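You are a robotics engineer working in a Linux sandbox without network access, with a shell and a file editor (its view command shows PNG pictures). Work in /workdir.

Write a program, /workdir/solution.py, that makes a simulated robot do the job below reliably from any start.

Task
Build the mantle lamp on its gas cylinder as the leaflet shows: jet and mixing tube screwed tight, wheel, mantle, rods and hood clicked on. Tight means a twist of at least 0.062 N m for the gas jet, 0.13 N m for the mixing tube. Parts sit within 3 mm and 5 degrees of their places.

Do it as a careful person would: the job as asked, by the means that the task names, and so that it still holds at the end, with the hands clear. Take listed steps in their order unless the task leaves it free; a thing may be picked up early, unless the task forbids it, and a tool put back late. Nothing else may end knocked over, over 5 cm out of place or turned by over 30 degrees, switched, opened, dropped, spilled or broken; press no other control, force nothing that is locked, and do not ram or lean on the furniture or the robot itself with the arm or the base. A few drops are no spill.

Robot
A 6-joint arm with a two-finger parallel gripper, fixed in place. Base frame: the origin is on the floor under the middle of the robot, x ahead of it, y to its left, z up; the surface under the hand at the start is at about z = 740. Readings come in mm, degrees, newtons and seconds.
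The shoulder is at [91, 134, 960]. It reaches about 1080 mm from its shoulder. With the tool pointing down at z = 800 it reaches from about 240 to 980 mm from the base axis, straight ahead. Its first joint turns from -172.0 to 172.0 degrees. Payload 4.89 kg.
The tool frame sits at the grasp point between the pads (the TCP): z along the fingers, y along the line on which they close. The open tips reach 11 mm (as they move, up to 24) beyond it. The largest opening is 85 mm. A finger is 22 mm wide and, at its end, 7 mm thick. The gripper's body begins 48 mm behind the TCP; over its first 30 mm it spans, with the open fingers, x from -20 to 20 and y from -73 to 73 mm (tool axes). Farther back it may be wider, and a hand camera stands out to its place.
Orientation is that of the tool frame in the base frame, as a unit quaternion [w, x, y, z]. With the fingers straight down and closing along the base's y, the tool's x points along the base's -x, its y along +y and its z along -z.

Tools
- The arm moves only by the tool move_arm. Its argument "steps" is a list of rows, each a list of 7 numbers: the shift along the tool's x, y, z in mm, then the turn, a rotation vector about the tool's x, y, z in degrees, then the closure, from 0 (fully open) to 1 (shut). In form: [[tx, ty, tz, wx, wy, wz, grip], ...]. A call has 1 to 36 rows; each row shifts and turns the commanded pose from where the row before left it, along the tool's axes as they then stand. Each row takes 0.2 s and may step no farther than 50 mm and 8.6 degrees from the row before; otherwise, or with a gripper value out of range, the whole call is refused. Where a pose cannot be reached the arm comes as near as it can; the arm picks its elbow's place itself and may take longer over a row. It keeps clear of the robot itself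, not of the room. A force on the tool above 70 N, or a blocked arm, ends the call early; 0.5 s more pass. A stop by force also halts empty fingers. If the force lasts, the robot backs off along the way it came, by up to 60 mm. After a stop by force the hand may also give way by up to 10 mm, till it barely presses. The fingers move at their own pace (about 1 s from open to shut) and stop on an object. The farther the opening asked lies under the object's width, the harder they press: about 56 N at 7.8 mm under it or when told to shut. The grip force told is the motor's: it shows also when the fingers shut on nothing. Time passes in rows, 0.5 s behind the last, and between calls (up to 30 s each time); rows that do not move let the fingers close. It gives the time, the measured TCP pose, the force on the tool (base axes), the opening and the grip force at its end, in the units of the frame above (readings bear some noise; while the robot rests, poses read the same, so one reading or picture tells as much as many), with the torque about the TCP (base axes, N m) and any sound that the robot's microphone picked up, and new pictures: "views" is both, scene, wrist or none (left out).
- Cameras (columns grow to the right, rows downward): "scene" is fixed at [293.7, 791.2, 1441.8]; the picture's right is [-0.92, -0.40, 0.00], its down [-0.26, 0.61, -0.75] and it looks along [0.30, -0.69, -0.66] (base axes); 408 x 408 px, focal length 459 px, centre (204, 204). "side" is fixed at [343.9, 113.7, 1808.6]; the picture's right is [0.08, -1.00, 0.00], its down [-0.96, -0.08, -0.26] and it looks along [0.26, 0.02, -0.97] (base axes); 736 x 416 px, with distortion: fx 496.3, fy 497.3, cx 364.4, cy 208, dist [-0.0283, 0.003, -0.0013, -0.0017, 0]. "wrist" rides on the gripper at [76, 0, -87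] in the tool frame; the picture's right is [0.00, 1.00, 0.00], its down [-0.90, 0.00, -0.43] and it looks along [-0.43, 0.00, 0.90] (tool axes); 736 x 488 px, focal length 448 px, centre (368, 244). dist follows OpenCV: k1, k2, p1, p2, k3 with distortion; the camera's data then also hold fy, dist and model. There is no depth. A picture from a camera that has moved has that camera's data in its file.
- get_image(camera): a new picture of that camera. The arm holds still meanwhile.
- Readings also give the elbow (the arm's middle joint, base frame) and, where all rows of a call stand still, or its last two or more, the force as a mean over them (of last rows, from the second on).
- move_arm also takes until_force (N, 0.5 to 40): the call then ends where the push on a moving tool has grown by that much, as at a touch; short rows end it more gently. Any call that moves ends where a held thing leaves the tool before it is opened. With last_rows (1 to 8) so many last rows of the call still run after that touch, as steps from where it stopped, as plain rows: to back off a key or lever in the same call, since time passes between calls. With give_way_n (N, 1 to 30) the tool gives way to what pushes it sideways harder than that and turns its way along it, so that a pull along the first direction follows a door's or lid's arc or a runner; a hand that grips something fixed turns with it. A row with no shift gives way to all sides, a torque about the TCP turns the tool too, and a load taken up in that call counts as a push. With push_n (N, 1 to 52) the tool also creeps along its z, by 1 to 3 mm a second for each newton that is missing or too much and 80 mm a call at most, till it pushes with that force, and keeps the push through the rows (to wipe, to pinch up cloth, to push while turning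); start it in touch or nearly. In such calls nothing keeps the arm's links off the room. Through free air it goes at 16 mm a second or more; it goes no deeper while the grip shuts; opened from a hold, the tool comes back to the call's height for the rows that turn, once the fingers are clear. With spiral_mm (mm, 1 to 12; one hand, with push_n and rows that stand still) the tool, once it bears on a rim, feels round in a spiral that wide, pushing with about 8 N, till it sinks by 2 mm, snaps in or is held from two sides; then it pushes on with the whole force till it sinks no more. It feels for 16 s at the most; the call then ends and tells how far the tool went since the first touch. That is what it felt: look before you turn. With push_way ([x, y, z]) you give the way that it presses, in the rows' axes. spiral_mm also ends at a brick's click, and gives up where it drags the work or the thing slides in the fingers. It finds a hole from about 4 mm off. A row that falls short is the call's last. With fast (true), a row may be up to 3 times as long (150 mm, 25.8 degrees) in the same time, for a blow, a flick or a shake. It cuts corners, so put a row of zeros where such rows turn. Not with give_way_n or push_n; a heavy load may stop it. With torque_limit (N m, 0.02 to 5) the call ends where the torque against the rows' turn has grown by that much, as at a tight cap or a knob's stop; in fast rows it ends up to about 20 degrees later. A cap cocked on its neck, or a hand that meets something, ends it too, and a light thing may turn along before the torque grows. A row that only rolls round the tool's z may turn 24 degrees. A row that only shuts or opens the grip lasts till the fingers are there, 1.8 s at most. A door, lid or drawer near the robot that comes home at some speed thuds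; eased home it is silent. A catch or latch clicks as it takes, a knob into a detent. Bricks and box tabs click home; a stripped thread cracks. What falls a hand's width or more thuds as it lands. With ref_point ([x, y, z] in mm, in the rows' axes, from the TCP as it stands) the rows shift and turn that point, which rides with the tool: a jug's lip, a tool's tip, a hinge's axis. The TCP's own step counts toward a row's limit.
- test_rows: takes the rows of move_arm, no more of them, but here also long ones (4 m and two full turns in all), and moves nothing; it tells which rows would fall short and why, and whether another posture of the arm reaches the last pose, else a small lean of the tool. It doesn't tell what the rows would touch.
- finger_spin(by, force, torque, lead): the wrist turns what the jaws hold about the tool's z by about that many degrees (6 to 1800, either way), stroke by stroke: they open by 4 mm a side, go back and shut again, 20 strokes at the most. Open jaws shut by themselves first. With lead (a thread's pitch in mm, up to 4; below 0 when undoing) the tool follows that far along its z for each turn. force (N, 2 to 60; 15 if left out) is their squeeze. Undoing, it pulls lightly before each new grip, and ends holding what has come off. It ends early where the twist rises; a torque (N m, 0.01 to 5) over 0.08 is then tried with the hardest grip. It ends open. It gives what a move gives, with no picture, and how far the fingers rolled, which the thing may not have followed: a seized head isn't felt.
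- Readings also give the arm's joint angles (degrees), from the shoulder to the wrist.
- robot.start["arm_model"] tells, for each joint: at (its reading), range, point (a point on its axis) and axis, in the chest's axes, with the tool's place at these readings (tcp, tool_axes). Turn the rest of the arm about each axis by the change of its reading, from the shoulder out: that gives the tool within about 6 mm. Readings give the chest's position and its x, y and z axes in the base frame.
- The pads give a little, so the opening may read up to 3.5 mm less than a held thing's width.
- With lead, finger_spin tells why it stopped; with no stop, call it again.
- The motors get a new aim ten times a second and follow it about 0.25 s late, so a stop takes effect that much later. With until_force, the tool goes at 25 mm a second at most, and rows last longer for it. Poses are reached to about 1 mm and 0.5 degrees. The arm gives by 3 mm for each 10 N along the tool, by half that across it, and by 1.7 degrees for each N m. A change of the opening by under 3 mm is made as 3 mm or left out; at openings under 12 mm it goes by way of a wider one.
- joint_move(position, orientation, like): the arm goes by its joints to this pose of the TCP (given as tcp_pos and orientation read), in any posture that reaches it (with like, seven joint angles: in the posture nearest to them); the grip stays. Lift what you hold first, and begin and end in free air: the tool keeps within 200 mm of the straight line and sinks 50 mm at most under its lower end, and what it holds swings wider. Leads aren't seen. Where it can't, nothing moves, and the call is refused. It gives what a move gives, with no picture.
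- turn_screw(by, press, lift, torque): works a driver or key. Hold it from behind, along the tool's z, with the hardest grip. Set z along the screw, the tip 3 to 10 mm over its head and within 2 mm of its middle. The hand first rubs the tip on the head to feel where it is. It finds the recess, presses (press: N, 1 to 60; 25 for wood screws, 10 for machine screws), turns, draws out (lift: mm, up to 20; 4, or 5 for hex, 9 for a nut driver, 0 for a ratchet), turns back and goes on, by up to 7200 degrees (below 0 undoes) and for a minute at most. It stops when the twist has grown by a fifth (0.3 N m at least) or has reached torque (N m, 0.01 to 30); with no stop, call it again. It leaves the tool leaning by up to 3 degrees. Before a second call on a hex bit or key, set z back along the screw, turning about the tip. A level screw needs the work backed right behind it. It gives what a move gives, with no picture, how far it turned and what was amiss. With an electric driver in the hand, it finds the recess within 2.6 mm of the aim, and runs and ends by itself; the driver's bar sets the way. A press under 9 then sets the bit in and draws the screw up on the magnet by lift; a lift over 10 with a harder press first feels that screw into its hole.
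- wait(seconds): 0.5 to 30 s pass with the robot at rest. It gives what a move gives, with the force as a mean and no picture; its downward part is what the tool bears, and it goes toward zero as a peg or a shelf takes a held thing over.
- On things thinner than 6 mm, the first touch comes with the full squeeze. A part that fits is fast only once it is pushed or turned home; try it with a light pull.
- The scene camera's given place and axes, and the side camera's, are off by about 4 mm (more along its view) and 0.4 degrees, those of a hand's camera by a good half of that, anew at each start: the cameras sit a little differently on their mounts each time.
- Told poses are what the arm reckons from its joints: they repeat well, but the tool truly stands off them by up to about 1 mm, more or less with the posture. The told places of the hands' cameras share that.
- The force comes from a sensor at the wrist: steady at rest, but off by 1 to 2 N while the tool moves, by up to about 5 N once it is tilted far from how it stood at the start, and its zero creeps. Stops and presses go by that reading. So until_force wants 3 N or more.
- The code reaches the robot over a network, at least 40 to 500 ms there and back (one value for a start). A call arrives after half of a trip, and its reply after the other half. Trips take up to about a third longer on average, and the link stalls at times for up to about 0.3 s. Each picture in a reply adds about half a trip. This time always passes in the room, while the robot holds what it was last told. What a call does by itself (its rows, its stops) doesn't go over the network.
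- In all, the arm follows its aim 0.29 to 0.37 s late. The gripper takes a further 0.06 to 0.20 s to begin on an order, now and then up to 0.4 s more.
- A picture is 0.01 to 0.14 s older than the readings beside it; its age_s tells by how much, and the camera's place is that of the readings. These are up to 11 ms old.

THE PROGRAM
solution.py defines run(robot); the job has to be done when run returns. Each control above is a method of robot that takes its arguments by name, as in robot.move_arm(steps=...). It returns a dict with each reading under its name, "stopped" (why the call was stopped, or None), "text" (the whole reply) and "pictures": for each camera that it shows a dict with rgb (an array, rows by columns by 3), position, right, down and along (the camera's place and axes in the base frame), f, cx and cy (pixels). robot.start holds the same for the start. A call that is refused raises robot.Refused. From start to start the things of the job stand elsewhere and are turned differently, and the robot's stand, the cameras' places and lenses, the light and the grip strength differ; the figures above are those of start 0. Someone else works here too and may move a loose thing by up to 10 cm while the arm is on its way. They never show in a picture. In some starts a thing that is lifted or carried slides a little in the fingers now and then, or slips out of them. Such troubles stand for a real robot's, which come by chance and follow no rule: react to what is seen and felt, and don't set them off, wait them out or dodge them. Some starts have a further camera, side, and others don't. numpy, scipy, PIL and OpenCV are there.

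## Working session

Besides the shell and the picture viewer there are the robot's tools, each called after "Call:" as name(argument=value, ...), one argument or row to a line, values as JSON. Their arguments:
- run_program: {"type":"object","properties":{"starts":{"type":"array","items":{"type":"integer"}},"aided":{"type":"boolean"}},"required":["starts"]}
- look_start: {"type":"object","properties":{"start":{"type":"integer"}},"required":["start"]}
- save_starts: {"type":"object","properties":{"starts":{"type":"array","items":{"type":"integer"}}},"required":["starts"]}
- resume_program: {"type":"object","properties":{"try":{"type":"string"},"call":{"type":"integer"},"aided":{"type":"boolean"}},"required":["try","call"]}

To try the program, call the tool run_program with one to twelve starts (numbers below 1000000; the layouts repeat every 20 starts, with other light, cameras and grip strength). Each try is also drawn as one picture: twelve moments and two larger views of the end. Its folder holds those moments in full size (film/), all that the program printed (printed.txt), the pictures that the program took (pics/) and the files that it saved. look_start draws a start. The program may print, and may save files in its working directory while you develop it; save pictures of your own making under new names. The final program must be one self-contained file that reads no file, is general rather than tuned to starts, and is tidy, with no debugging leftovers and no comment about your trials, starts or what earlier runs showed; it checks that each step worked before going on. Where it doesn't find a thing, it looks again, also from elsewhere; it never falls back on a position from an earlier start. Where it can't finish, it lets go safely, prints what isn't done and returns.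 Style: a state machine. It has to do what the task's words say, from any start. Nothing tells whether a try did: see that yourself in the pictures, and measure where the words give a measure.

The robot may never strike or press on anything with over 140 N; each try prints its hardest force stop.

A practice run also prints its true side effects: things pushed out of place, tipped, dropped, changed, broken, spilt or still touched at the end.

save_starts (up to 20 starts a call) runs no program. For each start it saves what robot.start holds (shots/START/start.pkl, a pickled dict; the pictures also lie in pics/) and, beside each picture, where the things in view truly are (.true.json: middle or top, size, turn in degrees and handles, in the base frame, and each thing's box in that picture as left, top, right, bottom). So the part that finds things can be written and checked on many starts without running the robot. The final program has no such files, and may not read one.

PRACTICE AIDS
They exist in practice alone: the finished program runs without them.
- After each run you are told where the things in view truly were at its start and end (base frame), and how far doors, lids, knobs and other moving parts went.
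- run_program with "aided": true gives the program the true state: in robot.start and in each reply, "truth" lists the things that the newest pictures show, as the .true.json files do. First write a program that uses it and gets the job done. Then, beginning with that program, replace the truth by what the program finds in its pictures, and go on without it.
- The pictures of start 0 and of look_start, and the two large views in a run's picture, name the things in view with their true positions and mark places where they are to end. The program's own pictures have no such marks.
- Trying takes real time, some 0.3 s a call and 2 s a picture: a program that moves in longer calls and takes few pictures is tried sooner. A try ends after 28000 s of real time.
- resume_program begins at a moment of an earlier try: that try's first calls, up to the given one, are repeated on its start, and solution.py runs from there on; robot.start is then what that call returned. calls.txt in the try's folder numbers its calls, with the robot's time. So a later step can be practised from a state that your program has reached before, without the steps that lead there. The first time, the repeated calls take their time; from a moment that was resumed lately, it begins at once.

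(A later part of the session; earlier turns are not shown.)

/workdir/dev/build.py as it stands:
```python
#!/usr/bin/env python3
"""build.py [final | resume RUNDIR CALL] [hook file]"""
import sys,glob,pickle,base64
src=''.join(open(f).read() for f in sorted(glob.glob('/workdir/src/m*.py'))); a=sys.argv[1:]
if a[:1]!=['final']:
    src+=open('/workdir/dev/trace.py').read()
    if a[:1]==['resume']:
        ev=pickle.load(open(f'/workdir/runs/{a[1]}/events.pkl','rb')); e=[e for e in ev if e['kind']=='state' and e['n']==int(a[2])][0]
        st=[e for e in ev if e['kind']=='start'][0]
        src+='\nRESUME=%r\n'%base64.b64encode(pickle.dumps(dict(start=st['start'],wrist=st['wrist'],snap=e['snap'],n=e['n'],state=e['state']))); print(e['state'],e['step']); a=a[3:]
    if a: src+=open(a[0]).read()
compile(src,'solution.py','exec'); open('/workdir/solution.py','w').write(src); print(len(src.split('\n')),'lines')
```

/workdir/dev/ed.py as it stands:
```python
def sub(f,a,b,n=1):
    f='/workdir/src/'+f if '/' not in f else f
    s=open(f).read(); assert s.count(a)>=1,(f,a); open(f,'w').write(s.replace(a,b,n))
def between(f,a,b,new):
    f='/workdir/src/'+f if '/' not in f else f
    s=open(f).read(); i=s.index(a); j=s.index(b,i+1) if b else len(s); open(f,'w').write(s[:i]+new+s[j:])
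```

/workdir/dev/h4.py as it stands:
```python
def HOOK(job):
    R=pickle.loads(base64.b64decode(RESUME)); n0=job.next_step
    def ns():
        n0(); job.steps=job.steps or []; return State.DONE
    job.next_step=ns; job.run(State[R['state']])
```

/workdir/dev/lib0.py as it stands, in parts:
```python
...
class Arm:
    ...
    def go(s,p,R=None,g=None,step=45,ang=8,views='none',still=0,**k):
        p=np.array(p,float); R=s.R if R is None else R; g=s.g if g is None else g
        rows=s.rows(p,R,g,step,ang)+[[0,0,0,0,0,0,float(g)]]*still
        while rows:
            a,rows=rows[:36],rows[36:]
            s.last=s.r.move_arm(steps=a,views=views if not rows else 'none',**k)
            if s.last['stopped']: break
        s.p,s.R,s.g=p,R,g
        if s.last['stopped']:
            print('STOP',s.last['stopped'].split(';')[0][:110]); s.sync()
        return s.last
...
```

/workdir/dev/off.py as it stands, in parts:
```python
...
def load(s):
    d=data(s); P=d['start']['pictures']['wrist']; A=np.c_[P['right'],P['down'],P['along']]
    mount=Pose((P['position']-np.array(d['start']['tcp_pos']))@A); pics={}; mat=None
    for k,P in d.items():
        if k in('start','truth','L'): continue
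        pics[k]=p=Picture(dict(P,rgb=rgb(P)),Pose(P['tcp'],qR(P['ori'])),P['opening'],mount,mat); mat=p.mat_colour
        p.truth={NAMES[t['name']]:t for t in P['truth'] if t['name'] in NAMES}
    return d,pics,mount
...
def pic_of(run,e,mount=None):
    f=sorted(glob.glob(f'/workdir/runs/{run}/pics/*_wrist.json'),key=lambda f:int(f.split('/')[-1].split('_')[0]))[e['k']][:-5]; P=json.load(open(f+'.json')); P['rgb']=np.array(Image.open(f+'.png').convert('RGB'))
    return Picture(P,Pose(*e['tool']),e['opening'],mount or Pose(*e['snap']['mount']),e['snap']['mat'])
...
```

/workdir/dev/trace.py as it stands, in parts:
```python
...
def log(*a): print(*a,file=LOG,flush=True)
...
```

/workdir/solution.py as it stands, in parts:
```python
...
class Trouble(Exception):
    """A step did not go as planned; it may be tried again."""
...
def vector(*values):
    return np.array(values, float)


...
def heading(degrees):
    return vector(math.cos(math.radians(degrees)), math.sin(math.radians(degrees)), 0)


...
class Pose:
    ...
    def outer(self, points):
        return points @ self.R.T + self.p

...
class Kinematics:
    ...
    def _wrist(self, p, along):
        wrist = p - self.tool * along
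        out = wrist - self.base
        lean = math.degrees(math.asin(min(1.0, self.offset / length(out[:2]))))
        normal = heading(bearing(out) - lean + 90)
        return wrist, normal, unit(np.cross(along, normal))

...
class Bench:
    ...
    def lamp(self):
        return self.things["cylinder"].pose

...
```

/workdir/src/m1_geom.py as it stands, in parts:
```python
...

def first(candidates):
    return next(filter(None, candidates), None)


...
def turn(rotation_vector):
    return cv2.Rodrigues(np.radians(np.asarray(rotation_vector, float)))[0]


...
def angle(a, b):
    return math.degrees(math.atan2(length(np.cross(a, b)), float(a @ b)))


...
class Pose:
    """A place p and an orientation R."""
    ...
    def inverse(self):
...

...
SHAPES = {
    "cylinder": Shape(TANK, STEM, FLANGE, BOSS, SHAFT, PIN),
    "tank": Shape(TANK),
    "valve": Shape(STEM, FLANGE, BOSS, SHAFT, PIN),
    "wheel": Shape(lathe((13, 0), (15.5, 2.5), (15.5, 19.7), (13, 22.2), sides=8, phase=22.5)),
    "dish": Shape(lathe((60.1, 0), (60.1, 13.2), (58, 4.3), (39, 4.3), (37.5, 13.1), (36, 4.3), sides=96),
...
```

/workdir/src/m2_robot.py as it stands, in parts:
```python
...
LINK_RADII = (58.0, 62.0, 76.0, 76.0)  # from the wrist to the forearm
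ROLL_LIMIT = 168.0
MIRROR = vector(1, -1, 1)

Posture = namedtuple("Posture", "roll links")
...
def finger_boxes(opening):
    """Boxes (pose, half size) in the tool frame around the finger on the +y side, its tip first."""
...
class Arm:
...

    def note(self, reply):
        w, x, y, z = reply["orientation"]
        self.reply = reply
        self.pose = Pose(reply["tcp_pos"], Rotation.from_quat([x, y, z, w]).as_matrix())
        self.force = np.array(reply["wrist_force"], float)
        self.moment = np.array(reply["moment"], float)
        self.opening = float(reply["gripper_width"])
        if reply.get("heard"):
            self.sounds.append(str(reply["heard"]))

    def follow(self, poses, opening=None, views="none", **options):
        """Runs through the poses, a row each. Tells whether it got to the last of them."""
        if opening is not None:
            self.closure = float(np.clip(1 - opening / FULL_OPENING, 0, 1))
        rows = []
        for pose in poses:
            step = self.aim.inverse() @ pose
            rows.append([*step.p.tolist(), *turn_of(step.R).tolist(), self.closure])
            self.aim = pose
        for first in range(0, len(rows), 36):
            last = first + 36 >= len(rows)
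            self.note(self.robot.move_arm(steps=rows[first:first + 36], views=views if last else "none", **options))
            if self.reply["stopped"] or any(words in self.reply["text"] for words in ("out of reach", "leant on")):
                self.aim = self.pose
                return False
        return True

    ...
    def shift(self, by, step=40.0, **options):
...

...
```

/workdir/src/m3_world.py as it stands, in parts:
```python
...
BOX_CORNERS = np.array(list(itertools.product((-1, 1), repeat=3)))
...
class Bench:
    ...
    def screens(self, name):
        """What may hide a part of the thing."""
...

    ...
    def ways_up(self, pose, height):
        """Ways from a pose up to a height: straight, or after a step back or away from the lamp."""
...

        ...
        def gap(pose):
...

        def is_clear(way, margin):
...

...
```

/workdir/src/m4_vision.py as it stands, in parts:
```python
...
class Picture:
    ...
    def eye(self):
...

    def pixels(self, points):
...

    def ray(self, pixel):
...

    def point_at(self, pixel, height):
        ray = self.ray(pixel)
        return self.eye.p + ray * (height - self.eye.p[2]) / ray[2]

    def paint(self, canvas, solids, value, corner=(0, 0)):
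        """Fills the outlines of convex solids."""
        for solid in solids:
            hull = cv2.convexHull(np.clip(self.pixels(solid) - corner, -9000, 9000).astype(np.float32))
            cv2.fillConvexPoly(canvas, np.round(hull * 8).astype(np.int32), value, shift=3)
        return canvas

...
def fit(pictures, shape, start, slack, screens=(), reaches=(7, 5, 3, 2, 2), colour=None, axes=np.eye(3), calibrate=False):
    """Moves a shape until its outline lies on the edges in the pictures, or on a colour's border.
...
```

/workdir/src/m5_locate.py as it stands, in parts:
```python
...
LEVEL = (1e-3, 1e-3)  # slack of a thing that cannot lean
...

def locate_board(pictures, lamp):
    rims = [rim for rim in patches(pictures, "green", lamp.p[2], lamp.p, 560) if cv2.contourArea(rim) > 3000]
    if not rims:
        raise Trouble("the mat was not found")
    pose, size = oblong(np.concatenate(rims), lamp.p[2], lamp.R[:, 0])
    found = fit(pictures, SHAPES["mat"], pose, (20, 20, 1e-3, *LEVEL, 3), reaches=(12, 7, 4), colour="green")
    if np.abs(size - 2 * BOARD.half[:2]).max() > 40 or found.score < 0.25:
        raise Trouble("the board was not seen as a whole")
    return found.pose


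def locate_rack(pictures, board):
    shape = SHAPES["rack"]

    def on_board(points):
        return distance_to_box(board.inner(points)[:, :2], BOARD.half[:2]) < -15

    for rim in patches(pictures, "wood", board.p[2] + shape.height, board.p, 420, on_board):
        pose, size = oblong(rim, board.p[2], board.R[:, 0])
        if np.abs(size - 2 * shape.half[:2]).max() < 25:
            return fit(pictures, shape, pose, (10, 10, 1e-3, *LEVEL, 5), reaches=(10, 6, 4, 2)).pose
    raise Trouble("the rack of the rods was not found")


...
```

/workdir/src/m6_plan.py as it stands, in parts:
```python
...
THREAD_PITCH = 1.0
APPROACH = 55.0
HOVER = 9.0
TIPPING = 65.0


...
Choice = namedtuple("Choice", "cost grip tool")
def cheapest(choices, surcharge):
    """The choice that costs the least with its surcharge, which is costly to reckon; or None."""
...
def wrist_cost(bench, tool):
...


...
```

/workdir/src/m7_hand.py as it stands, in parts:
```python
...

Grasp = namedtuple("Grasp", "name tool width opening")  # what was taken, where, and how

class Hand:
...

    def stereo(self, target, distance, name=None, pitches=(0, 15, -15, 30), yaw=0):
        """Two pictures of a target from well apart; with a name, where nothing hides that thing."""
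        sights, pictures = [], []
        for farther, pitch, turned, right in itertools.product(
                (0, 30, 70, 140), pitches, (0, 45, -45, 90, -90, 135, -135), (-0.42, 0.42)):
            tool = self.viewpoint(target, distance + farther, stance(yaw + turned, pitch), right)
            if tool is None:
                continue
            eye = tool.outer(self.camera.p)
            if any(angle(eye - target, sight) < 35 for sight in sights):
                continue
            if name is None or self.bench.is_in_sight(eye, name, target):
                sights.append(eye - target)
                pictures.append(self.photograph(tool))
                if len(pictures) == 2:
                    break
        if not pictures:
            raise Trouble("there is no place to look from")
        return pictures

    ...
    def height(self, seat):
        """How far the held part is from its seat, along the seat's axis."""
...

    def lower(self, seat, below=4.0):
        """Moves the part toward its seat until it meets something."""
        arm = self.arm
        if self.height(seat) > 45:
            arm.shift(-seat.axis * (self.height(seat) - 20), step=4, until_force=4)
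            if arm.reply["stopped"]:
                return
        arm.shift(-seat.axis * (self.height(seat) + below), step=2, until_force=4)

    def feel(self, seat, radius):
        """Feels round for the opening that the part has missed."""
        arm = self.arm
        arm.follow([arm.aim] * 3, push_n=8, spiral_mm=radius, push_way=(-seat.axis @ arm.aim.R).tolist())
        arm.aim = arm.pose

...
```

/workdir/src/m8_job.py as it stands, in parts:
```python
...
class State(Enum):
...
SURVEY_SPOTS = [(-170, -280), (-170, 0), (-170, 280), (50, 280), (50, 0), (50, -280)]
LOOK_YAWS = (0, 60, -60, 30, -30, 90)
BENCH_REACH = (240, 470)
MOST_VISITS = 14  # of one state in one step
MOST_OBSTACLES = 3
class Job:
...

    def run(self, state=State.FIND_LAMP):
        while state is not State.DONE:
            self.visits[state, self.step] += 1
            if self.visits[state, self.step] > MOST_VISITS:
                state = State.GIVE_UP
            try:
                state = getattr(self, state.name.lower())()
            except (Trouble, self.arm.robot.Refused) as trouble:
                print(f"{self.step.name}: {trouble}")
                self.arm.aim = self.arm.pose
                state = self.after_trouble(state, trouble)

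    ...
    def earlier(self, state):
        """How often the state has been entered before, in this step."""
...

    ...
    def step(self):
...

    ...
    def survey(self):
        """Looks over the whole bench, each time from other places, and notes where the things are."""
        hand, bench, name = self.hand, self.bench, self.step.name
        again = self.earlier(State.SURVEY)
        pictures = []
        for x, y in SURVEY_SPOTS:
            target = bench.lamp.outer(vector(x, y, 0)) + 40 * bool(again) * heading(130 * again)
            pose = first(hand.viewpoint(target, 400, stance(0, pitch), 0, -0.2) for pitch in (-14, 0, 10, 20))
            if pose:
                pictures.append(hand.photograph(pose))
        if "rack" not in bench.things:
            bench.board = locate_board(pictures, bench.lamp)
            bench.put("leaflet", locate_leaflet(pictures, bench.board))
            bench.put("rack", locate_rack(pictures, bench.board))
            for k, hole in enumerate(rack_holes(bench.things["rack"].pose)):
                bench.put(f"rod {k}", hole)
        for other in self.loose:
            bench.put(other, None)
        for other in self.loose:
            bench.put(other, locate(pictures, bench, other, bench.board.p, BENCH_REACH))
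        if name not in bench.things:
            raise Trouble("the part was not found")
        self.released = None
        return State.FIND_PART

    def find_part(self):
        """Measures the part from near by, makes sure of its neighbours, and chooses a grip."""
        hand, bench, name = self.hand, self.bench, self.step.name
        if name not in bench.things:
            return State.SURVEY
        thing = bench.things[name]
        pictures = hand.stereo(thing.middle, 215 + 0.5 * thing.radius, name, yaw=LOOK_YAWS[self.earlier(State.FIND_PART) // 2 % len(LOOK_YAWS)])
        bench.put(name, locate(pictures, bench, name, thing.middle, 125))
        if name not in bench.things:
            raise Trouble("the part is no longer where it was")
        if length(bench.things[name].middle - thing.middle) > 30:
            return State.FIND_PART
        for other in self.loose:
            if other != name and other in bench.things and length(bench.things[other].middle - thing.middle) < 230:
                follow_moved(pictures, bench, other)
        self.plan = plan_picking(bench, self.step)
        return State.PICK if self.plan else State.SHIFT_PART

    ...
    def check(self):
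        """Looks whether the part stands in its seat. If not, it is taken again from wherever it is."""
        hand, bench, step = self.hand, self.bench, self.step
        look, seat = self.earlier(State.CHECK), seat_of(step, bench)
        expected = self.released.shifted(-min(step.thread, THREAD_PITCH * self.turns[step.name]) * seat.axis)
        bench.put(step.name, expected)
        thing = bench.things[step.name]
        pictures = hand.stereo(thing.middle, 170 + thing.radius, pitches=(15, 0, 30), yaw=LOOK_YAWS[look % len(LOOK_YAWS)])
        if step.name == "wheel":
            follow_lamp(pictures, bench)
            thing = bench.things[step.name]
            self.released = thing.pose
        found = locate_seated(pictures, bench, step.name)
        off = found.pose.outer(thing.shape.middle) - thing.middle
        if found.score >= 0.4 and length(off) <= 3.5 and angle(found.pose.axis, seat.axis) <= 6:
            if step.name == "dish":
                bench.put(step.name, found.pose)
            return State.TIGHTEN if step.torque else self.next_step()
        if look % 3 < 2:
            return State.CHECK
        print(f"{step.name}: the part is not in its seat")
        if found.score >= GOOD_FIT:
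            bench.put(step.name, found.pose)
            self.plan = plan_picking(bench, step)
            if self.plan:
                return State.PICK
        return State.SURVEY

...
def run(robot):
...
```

Call:
resume_program(
  try="026_start26",
  call=85,
  aided=true,
)

```text
start 26: the program ran to its end; ended at 566 s after 83 calls; force stops 0; side effects: none; picture: runs/030_start26/film.png
truly, at the start (base frame, mm): lamp dish middle [785.0, 554.0, 758.0], turned -179.0 degrees; spacer ring middle [647.0, 123.0, 756.0], turned 23.0 degrees; air sleeve middle [599.0, -18.0, 757.0], turned 148.0 degrees; lamp glass middle [795.0, 55.0, 799.0], turned -90.0 degrees; valve wheel middle [639.0, 330.0, 765.0], turned -90.0 degrees; gas jet middle [557.0, 302.0, 749.0], turned 86.0 degrees; mixing tube middle [670.0, 200.0, 763.0], turned -63.0 degrees; lamp mantle middle [624.0, -78.0, 765.0], turned -166.0 degrees; guard rod middle [665.0, 520.0, 799.0], turned -90.0 degrees; guard rod middle [665.0, 480.0, 799.0], turned -90.0 degrees; guard rod middle [665.0, 440.0, 799.0], turned -90.0 degrees; guard rod middle [665.0, 400.0, 799.0], turned -90.0 degrees; lamp hood middle [774.0, -115.0, 771.0], turned -102.0 degrees
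truly, at the end (base frame, mm): lamp dish middle [790.0, 220.0, 880.0], turned 179.0 degrees; spacer ring middle [789.0, 220.0, 885.0], turned 101.0 degrees; air sleeve middle [599.0, -18.0, 757.0], turned 148.0 degrees; lamp glass middle [795.0, 55.0, 799.0], turned -90.0 degrees; valve wheel middle [709.0, 220.0, 861.0], turned -90.0 degrees; gas jet middle [790.0, 220.0, 903.0], turned 91.0 degrees; mixing tube middle [790.0, 220.0, 912.0], turned -87.0 degrees; lamp mantle middle [624.0, -78.0, 765.0], turned -166.0 degrees; guard rod middle [665.0, 520.0, 799.0], turned -90.0 degrees; guard rod middle [665.0, 480.0, 799.0], turned -90.0 degrees; guard rod middle [665.0, 440.0, 799.0], turned -90.0 degrees; guard rod middle [665.0, 400.0, 799.0], turned -90.0 degrees; lamp hood middle [774.0, -115.0, 771.0], turned -102.0 degrees; gas cylinder middle [789.0, 220.0, 826.0], turned -90.0 degrees; mantle lamp board middle [735.0, 220.0, 758.0], turned -90.0 degrees; mantle lamp leaflet middle [1057.0, 7.0, 873.0], turned -100.0 degrees
jet 1.3:-0.150:90.0 3.1:-0.140:90.0 4.5:-0.129:90.0 6.1:-0.110:90.0 7.5:-0.070:91.0 9.2:-0.060:91.0 10.6:-0.050:91.0 12.2:-0.030:91.0 13.7:-0.020:91.0 15.3:0.020:91.0 16.9:0.050:91.0 18.4:0.050:91.0 19.9:0.070:91.0 21.3:0.090:91.0
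tube 0.9:-0.220:-85.0 2.7:-0.150:-85.0 4.0:-0.130:-85.0 5.5:-0.040:-85.0 7.1:-0.100:-86.0 8.6:-0.180:-86.0 9.9:-0.270:-86.0 11.5:-0.310:-86.0 12.9:-0.360:-87.0
t 565.8 calls 168 left 8
```

```bash
cd /workdir && python dev/build.py resume 027_start45 192 dev/h4.py
```

```text
FIND_PART mantle
1930 lines
```

Call:
resume_program(
  try="027_start45",
  call=192,
  aided=true,
)

```text
start 45: the program ran to its end; ended at 798 s after 40 calls; force stops 0; side effects: none; picture: runs/031_start45/film.png
truly, at the start (base frame, mm): lamp dish middle [773.0, 279.0, 758.0], turned 58.0 degrees; spacer ring middle [651.0, 58.0, 756.0], turned -34.0 degrees; air sleeve middle [580.0, 111.0, 757.0], turned -37.0 degrees; lamp glass middle [709.0, -85.0, 799.0], turned -129.0 degrees; valve wheel middle [639.0, 180.0, 765.0], turned -90.0 degrees; gas jet middle [556.0, 219.0, 745.0], turned -136.0 degrees; mixing tube middle [682.0, -1.0, 763.0], turned -63.0 degrees; lamp mantle middle [598.0, -209.0, 765.0], turned -77.0 degrees; guard rod middle [665.0, 370.0, 799.0], turned -90.0 degrees; guard rod middle [665.0, 330.0, 799.0], turned -90.0 degrees; guard rod middle [665.0, 290.0, 799.0], turned -90.0 degrees; guard rod middle [665.0, 250.0, 799.0], turned -90.0 degrees; lamp hood middle [735.0, -281.0, 771.0], turned -174.0 degrees
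truly, at the end (base frame, mm): lamp dish middle [791.0, 71.0, 880.0], turned 90.0 degrees; spacer ring middle [790.0, 70.0, 885.0], turned -12.0 degrees; air sleeve middle [790.0, 70.0, 910.0], turned -35.0 degrees; lamp glass middle [709.0, -85.0, 799.0], turned -129.0 degrees; valve wheel middle [709.0, 70.0, 861.0], turned 90.0 degrees; gas jet middle [790.0, 70.0, 903.0], turned -150.0 degrees; mixing tube middle [790.0, 70.0, 912.0], turned -78.0 degrees; lamp mantle middle [790.0, 70.0, 948.0], turned 60.0 degrees; guard rod middle [665.0, 370.0, 799.0], turned -90.0 degrees; guard rod middle [665.0, 330.0, 799.0], turned -90.0 degrees; guard rod middle [665.0, 290.0, 799.0], turned -90.0 degrees; guard rod middle [665.0, 250.0, 799.0], turned -90.0 degrees; lamp hood middle [735.0, -281.0, 771.0], turned -174.0 degrees; gas cylinder middle [789.0, 70.0, 826.0], turned -90.0 degrees; mantle lamp board middle [735.0, 70.0, 758.0], turned -90.0 degrees; mantle lamp leaflet middle [1092.0, -66.0, 873.0], turned -99.0 degrees
t 797.4 calls 232 left 6
```

```bash
cd /workdir && python - <<'E'
import glob,re,collections,numpy as np
H=collections.defaultdict(list); C=collections.defaultdict(list); F=collections.Counter(); P=collections.defaultdict(list)
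for f in glob.glob('runs/02[4-7]_*/log.txt'):
    L=open(f).read().split('\n'); step=None
    for i,l in enumerate(L):
        m=re.match(r'([A-Z_]+) (\w+)',l)
        if m and m[1]!='TROUBLE': step=m[2]
        if 'after lower' in l: H[step].append((float(l.split('=')[1]),'STOP' in L[i-1]))
        if 'after feel' in l: F[step]+=1
        if l.startswith('    check'):
            v=[float(x) for x in re.findall(r'-?[\d.]+',l)]; C[step].append((v[0],np.linalg.norm(v[1:4]),v[4]))
        if 'after press' in l:
            m=re.search(r'F\[(.*?)\]',L[i-1]); P[step].append(max(np.linalg.norm([float(x) for x in re.search(r'F\[(.*?)\]',k)[1].split()]) for k in L[i-3:i] if ' F[' in k))
for s in H:
    h=np.array(H[s]); c=np.array(C[s]); print(s,len(h),'h',np.percentile(h[:,0],[0,5,50,95,100]).round(1),'notouch',int((h[:,1]==0).sum()),'feel',F[s],'check min score',np.sort(c[:,0])[:3],'off',np.sort(c[:,1])[-3:].round(1),'ang',np.sort(c[:,2])[-3:],'press',np.sort(P[s])[-2:].round(0))
E
```

```text
wheel 49 h [-0.6  0.1  1.1 12.1 12.4] notouch 0 feel 7 check min score [0.72 0.79 0.83] off [2.1 3.4 3.6] ang [0.8 1.  1.8] press [17. 19.]
dish 44 h [-0.7 -0.5  0.   0.6  3.6] notouch 0 feel 1 check min score [0.64 0.7  0.71] off [1.2 1.3 2.1] ang [1.  1.1 1.1] press []
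ring 44 h [-1.5 -0.5 -0.   0.4 12.2] notouch 0 feel 1 check min score [0.67 0.67 0.8 ] off [1.1 1.2 1.3] ang [1.6 3.2 4.3] press []
jet 41 h [1.3 2.2 3.  4.7 6.2] notouch 0 feel 2 check min score [0.54 0.58 0.62] off [1.9 1.9 1.9] ang [4.2 8.1 9.2] press []
tube 39 h [ 2.2  2.5  3.3 20.3 21.5] notouch 0 feel 3 check min score [0.72 0.75 0.8 ] off [0.8 0.9 1. ] ang [0.6 0.6 1.1] press [11. 12.]
sleeve 39 h [-1.  -0.2  0.6  1.4  2. ] notouch 0 feel 2 check min score [0.64 0.64 0.66] off [0.8 0.9 0.9] ang [1.6 1.6 2.4] press []
mantle 39 h [-2.4  0.2  1.4  5.5  6.2] notouch 0 feel 3 check min score [0.55 0.61 0.66] off [0.7 0.8 1. ] ang [1.7 1.8 1.8] press [20. 30.]
rod 145 h [-1.8 -0.6  0.9  6.1 10.8] notouch 0 feel 9 check min score [0.7  0.75 0.75] off [2.1 2.2 2.4] ang [0.7 0.8 1.8] press [16. 17.]
glass 34 h [-1.5 -1.1 -0.2  9.3 10.1] notouch 0 feel 3 check min score [0.47 0.56 0.58] off [1.9 2.  2. ] ang [0.6 1.1 1.9] press [7.]
hood 34 h [0.4 0.6 1.1 1.6 1.8] notouch 0 feel 0 check min score [0.68 0.81 0.83] off [1.1 1.3 1.3] ang [0.9 0.9 1.1] press [40. 41.]
```

```bash
cd /workdir && python - <<'E'
import sys; sys.path.insert(0,'dev')
from ed import *
# a touch must be felt at the seat
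between('m7_hand.py','    def lower(','    def feel(','''    def lower(self, seat):
        """Moves the part toward its seat until it meets something."""
        arm = self.arm
        if self.height(seat) > 45 and not arm.shift(-seat.axis * (self.height(seat) - 20), step=4, until_force=4):
            return
        if arm.shift(-seat.axis * (self.height(seat) + 6), step=2, until_force=4):
            raise Trouble("the part met nothing at its seat")

''')
sub('m8_job.py','MOST_VISITS = 14','MOST_VISITS = 20')
sub('m8_job.py','BENCH_REACH = (240, 470)','BENCH_REACH = vector(240, 470)')
sub('m8_job.py','''        again = self.earlier(State.SURVEY)
        pictures = []
        for x, y in SURVEY_SPOTS:
            target = bench.lamp.outer(vector(x, y, 0)) + 40 * bool(again) * heading(130 * again)
''','''        again = self.earlier(State.SURVEY)
        wider = 1.4 if again % 3 == 2 else 1.0
        pictures = []
        for x, y in SURVEY_SPOTS:
            target = bench.lamp.outer(wider * vector(x, y, 0)) + 40 * bool(again) * heading(130 * again)
''')
sub('m8_job.py','bench.board.p, BENCH_REACH))','bench.board.p, wider * BENCH_REACH))')
sub('m8_job.py','except (Trouble, self.arm.robot.Refused) as trouble:','except (Trouble, self.arm.robot.Refused, ValueError, cv2.error) as trouble:')
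sub('m8_job.py','''        pictures = hand.stereo(thing.middle, 215 + 0.5 * thing.radius, name, yaw=LOOK_YAWS[self.earlier(State.FIND_PART) // 2 % len(LOOK_YAWS)])
''','''        pictures = hand.stereo(thing.middle, 215 + 0.5 * thing.radius, name, look=self.earlier(State.FIND_PART) // 2)
''')
sub('m8_job.py','pitches=(15, 0, 30), yaw=LOOK_YAWS[look % len(LOOK_YAWS)])','pitches=(15, 0, 30), look=look)')
sub('m8_job.py','LOOK_YAWS = (0, 60, -60, 30, -30, 90)\n','')
sub('m7_hand.py','''pitches=(0, 15, -15, 30), yaw=0):
        """Two pictures of a target from well apart; with a name, where nothing hides that thing."""
        sights, pictures = [], []
''','''pitches=(0, 15, -15, 30), look=0):
        """Two pictures of a target from well apart; with a name, where nothing hides that thing.

        Each further look at the same target is taken from other sides.
        """
        yaw = LOOK_YAWS[look % len(LOOK_YAWS)]
        sights, pictures = [], []
''')
sub('m7_hand.py','Grasp = namedtuple','LOOK_YAWS = (0, 60, -60, 30, -30, 90)\n\nGrasp = namedtuple')
sub('m2_robot.py','''        for first in range(0, len(rows), 36):
            last = first + 36 >= len(rows)
            self.note(self.robot.move_arm(steps=rows[first:first + 36], views=views if last else "none", **options))
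''','''        while rows:
            batch, rows = rows[:MOST_ROWS], rows[MOST_ROWS:]
            self.note(self.robot.move_arm(steps=batch, views="none" if rows else views, **options))
''')
sub('m2_robot.py','ROLL_LIMIT = 168.0\n','ROLL_LIMIT = 168.0\nMOST_ROWS = 36  # in one call\n')
E
python dev/build.py final; awk 'length>120{print FILENAME": "FNR": "$0}' src/*.py; python -m pyflakes solution.py 2>&1 | head -3; python -m pycodestyle --version 2>&1 | head -1
python - <<'E'
import ast,re
src=open('/workdir/solution.py').read(); t=ast.parse(src)
names=set()
for n in ast.walk(t):
    if isinstance(n,(ast.FunctionDef,ast.ClassDef)): names.add(n.name)
for n in t.body:
    if isinstance(n,ast.Assign):
        for x in ast.walk(n.targets[0]):
            if isinstance(x,ast.Name): names.add(x.id)
print([n for n in names if len(re.findall(r'\b'+n+r'\b',src))<2 and not n.startswith('__')])
print([n.name for n in ast.walk(t) if isinstance(n,ast.FunctionDef) and not ast.get_docstring(n) and n.end_lineno-n.lineno>7])
print([a for a in set(re.findall(r'self\.(\w+) *[,=]',src)) if len(re.findall(r'\.'+a+r'\b',src))<2])
for m in re.finditer(r'\n(\n*)# -{20}[^\n]*\n# ',src): print(len(m[1]),end=' ')
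E
```

```text
1845 lines
src/m3_world.py: 116:             return next((way for way in self.ways_up(pose, height) if gap(way[-1]) >= margin and is_clear(way, least)), None)
src/m4_vision.py: 92:         boxes = [side * pose.outer(BOX_CORNERS * (half + 0.9)) for pose, half in finger_boxes(self.opening) for side in (1, MIRROR)]
src/m4_vision.py: 240: def fit(pictures, shape, start, slack, screens=(), reaches=(7, 5, 3, 2, 2), colour=None, axes=np.eye(3), calibrate=False):
src/m5_locate.py: 32:     tank = fit(pictures, SHAPES["tank"], Pose((*point[:2], rough.p[2])), (30, 30, 30, *LEVEL, 1e-3), (), (24, 16, 8, 5), "blue").pose
src/m5_locate.py: 263:     fits = [fit(pictures, thing.shape, start, (3, 3, 3, 5, 5, 8), bench.screens(name), (6, 4, 3, 2, 2)) for start in starts]
src/m6_plan.py: 117:     tools = [seat @ Pose(R=turn(roll * Z)) @ held.inverse() for roll in range(0, 360, 90 if step.name == "dish" else 15)]
src/m6_plan.py: 124:     return cheapest([Choice(wrist_cost(bench, tool) + angle(tool.axis, -Z) / 30, grip, tool) for tool in tools], surcharge)
python3.13: No module named pyflakes
python3.13: No module named pycodestyle
['survey', 'check', 'give_up', 'point_at', 'set_on', 'pick', 'shift_part', 'find_lamp', 'put_back', 'find_part', 'tighten']
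['locate_board', 'locate_rack', '__init__', 'note', '__init__', '__init__', 'run']
['moment']
2 2 2 2 2 2 2 2 0 
```

```bash
cd /workdir && python - <<'E'
import sys,glob; sys.path.insert(0,'dev')
from ed import *
between('m4_vision.py','    def point_at','    def paint','')
sub('m2_robot.py','        self.moment = np.array(reply["moment"], float)\n','')
sub('m3_world.py','''            return next((way for way in self.ways_up(pose, height) if gap(way[-1]) >= margin and is_clear(way, least)), None)
''','''            return first(way for way in self.ways_up(pose, height) if gap(way[-1]) >= margin and is_clear(way, least))
''')
sub('m4_vision.py','''        boxes = [side * pose.outer(BOX_CORNERS * (half + 0.9)) for pose, half in finger_boxes(self.opening) for side in (1, MIRROR)]
''','''        boxes = [side * pose.outer(BOX_CORNERS * (half + 0.9))
                 for pose, half in finger_boxes(self.opening) for side in (1, MIRROR)]
''')
sub('m4_vision.py','colour=None, axes=np.eye(3), calibrate=False):','colour=None,\n        axes=np.eye(3), calibrate=False):')
sub('m5_locate.py','''    tank = fit(pictures, SHAPES["tank"], Pose((*point[:2], rough.p[2])), (30, 30, 30, *LEVEL, 1e-3), (), (24, 16, 8, 5), "blue").pose
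''','''    tank = fit(pictures, SHAPES["tank"], Pose((*point[:2], rough.p[2])), (30, 30, 30, *LEVEL, 1e-3),
               reaches=(24, 16, 8, 5), colour="blue").pose
''')
sub('m5_locate.py','''    fits = [fit(pictures, thing.shape, start, (3, 3, 3, 5, 5, 8), bench.screens(name), (6, 4, 3, 2, 2)) for start in starts]
''','''    fits = [fit(pictures, thing.shape, start, (3, 3, 3, 5, 5, 8), bench.screens(name), (6, 4, 3, 2, 2))
            for start in starts]
''')
sub('m6_plan.py','''    tools = [seat @ Pose(R=turn(roll * Z)) @ held.inverse() for roll in range(0, 360, 90 if step.name == "dish" else 15)]
''','''    rolls = range(0, 360, 90 if step.name == "dish" else 15)
    tools = [seat @ Pose(R=turn(roll * Z)) @ held.inverse() for roll in rolls]
    choices = [Choice(wrist_cost(bench, tool) + angle(tool.axis, -Z) / 30, grip, tool) for tool in tools]
''')
sub('m6_plan.py','''    return cheapest([Choice(wrist_cost(bench, tool) + angle(tool.axis, -Z) / 30, grip, tool) for tool in tools], surcharge)
''','''    return cheapest(choices, surcharge)
''')
sub('m5_locate.py','def locate_board(pictures, lamp):\n','def locate_board(pictures, lamp):\n    """The pose of the board\'s top, from the green mat on it."""\n')
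sub('m5_locate.py','def locate_rack(pictures, board):\n','def locate_rack(pictures, board):\n    """The pose of the wooden rack that the rods stand in."""\n')
sub('m2_robot.py','    def note(self, reply):\n','    def note(self, reply):\n        """Keeps the readings of a reply."""\n')
sub('m8_job.py','    def run(self, state=State.FIND_LAMP):\n','    def run(self, state=State.FIND_LAMP):\n        """Goes from state to state until the job is done or given up."""\n')
sub('m6_plan.py','''APPROACH = 55.0
HOVER = 9.0
TIPPING = 65.0
''','''APPROACH = 55.0  # the straight way of the open fingers to a part
HOVER = 9.0  # how far from the lamp a carried part halts
TIPPING = 65.0  # the turn that lets an overturned part topple
''')
sub('m1_geom.py','def first(candidates):\n','def first(candidates):\n    """The first candidate that is something, or None."""\n')
for f in sorted(glob.glob('src/m*.py')):
    s=open(f).read().strip('\n'); open(f,'w').write(s+('\n' if 'm8' in f else '\n\n\n'))
E
grep -n "ray(" src/*.py; python dev/build.py final; awk 'length>120' solution.py; sed -n 1,12p solution.py; grep -n "def ray" -A3 src/m4_vision.py
```

```text
src/m1_geom.py:10:    return np.array(values, float)
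src/m1_geom.py:27:    return cv2.Rodrigues(np.radians(np.asarray(rotation_vector, float)))[0]
src/m1_geom.py:78:        self.p = np.array(p, float)
src/m1_geom.py:132:    line = np.array([(0, profile[0][1]), *profile, (0, profile[-1][1])], float)
src/m1_geom.py:142:    grid = np.array(list(itertools.product(*ticks)))
src/m1_geom.py:144:    corners = np.array(list(itertools.product(xs, ys, zs)), float)
src/m2_robot.py:22:    bounds = np.array([xs, ys, zs], float)
src/m2_robot.py:50:        points = np.array(model["point"], float)
src/m2_robot.py:51:        normal = np.array(model["axis"][1], float)
src/m2_robot.py:52:        tcp, along = np.array(model["tcp"], float), np.array(model["axis"][6], float)
src/m2_robot.py:130:        self.force = np.array(reply["wrist_force"], float)
src/m3_world.py:9:BOX_CORNERS = np.array(list(itertools.product((-1, 1), repeat=3)))
src/m3_world.py:10:BOX_EDGES = np.array([s for s in itertools.product(np.linspace(-1, 1, 13), repeat=3) if sorted(np.abs(s))[1] == 1])
src/m4_vision.py:60:        self.rgb = cv2.GaussianBlur(np.asarray(data["rgb"], np.float32), (0, 0), 0.6)
src/m4_vision.py:75:    def ray(self, pixel):
src/m4_vision.py:102:        shown = ((pixels >= 3) & (pixels < np.array(self.size) - 3)).all(axis=1)
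src/m4_vision.py:131:        lens = np.array([[self.focal, 0, self.centre[0]], [0, self.focal, self.centre[1]], [0, 0, 1]])
src/m4_vision.py:152:    margin = np.asarray(reach, float) * (1, 1) + look.outside[1] + look.stretch
1853 lines
"""Builds the mantle lamp on its gas cylinder, in the order of the leaflet.

The wrist camera finds every part by its colour and then fits the part's outline to several
pictures. A model of the hand and of the bench picks grips and paths that touch nothing else.
Parts are set on by feel, and each step is checked before the next one begins.

Lengths are in mm, angles in degrees, forces in N and torques in N m.
"""
import itertools
import math
from collections import Counter, namedtuple
from enum import Enum, auto
75:    def ray(self, pixel):
76-        return self.eye.R @ unit(np.r_[(pixel - self.centre) / self.focal, 1])
77-
78-    def paint(self, canvas, solids, value, corner=(0, 0)):
```

```bash
cd /workdir && python - <<'E'
import sys,glob,json,collections; sys.path.insert(0,'dev')
from ed import *
between('m4_vision.py','    def ray(','    def paint','')
sub('m4_vision.py','def paint(self, canvas, solids, value, corner=(0, 0)):','def paint(self, canvas, solids, value):')
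sub('m4_vision.py','np.clip(self.pixels(solid) - corner, -9000, 9000)','np.clip(self.pixels(solid), -9000, 9000)')
c=collections.Counter(); fs=[]
for d in glob.glob('runs/*/pics')+glob.glob('shots/*/pics'):
    f=sorted(glob.glob(d+'/*_wrist.json'))
    if f: j=json.load(open(f[0])); c[tuple(sorted(j)),j['cx'],j['cy']]+=1; fs.append(j['f'])
print(c,min(fs),max(fs))
E
grep -n "paint(" src/*.py | cut -c1-150; python dev/build.py final; cd dev; python v23.py | head -3; cd ..; tail -c 600 solution.py; grep -n -i "start [0-9]\|trial\|debug\|TODO\|pickle\|open(" solution.py
```

```text
Counter({(('age_s', 'along', 'cx', 'cy', 'down', 'f', 'position', 'right'), 368.0, 244.0): 126}) 447.8 447.8
src/m4_vision.py:75:    def paint(self, canvas, solids, value):
src/m4_vision.py:94:        return self.paint(mask, map(self.tool.outer, self.fingers.solids), 0)
src/m4_vision.py:153:        picture.paint(free, [thing.pose.outer(s + 2 * np.sign(s - s.mean(axis=0))) for s in thing.shape.solids], 0)
1850 lines
027_start21 jet tilt 180/180 err [ 0.   -0.29  0.23] axis [ 0.  0. -1.] lean 10->55 tilt 115 low 5.1 then 45 3.2
027_start21 jet tilt 180/180 err [ 0.29 -0.54  0.44] axis [ 0.  0. -1.] lean 20->45 tilt 115 low 3.7 then 45 3.3
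027_start49 wheel tilt 180/180 err [ 0.06 -0.06  0.11] axis [ 0.  0. -1.] lean 20->45 tilt 115 low 1.0 then 90 0.9
p(self):
        """Tells what is not done, and lays a held part down where the hand is."""
        print("Not done: " + ", ".join(step.name for step in self.steps))
        if self.hand.load:
            self.hand.lay_down(self.arm.pose.p[2] - self.bench.level + BOARD.height)
        return State.LEAVE

    def leave(self):
        """Takes the hand well away from the lamp."""
        if self.bench.things and not self.hand.load:
            self.hand.go(Pose(self.bench.lamp.outer(vector(-220, 0, 350)), stance(0)), FULL_OPENING)
        return State.DONE


def run(robot):
    Job(robot).run()
```

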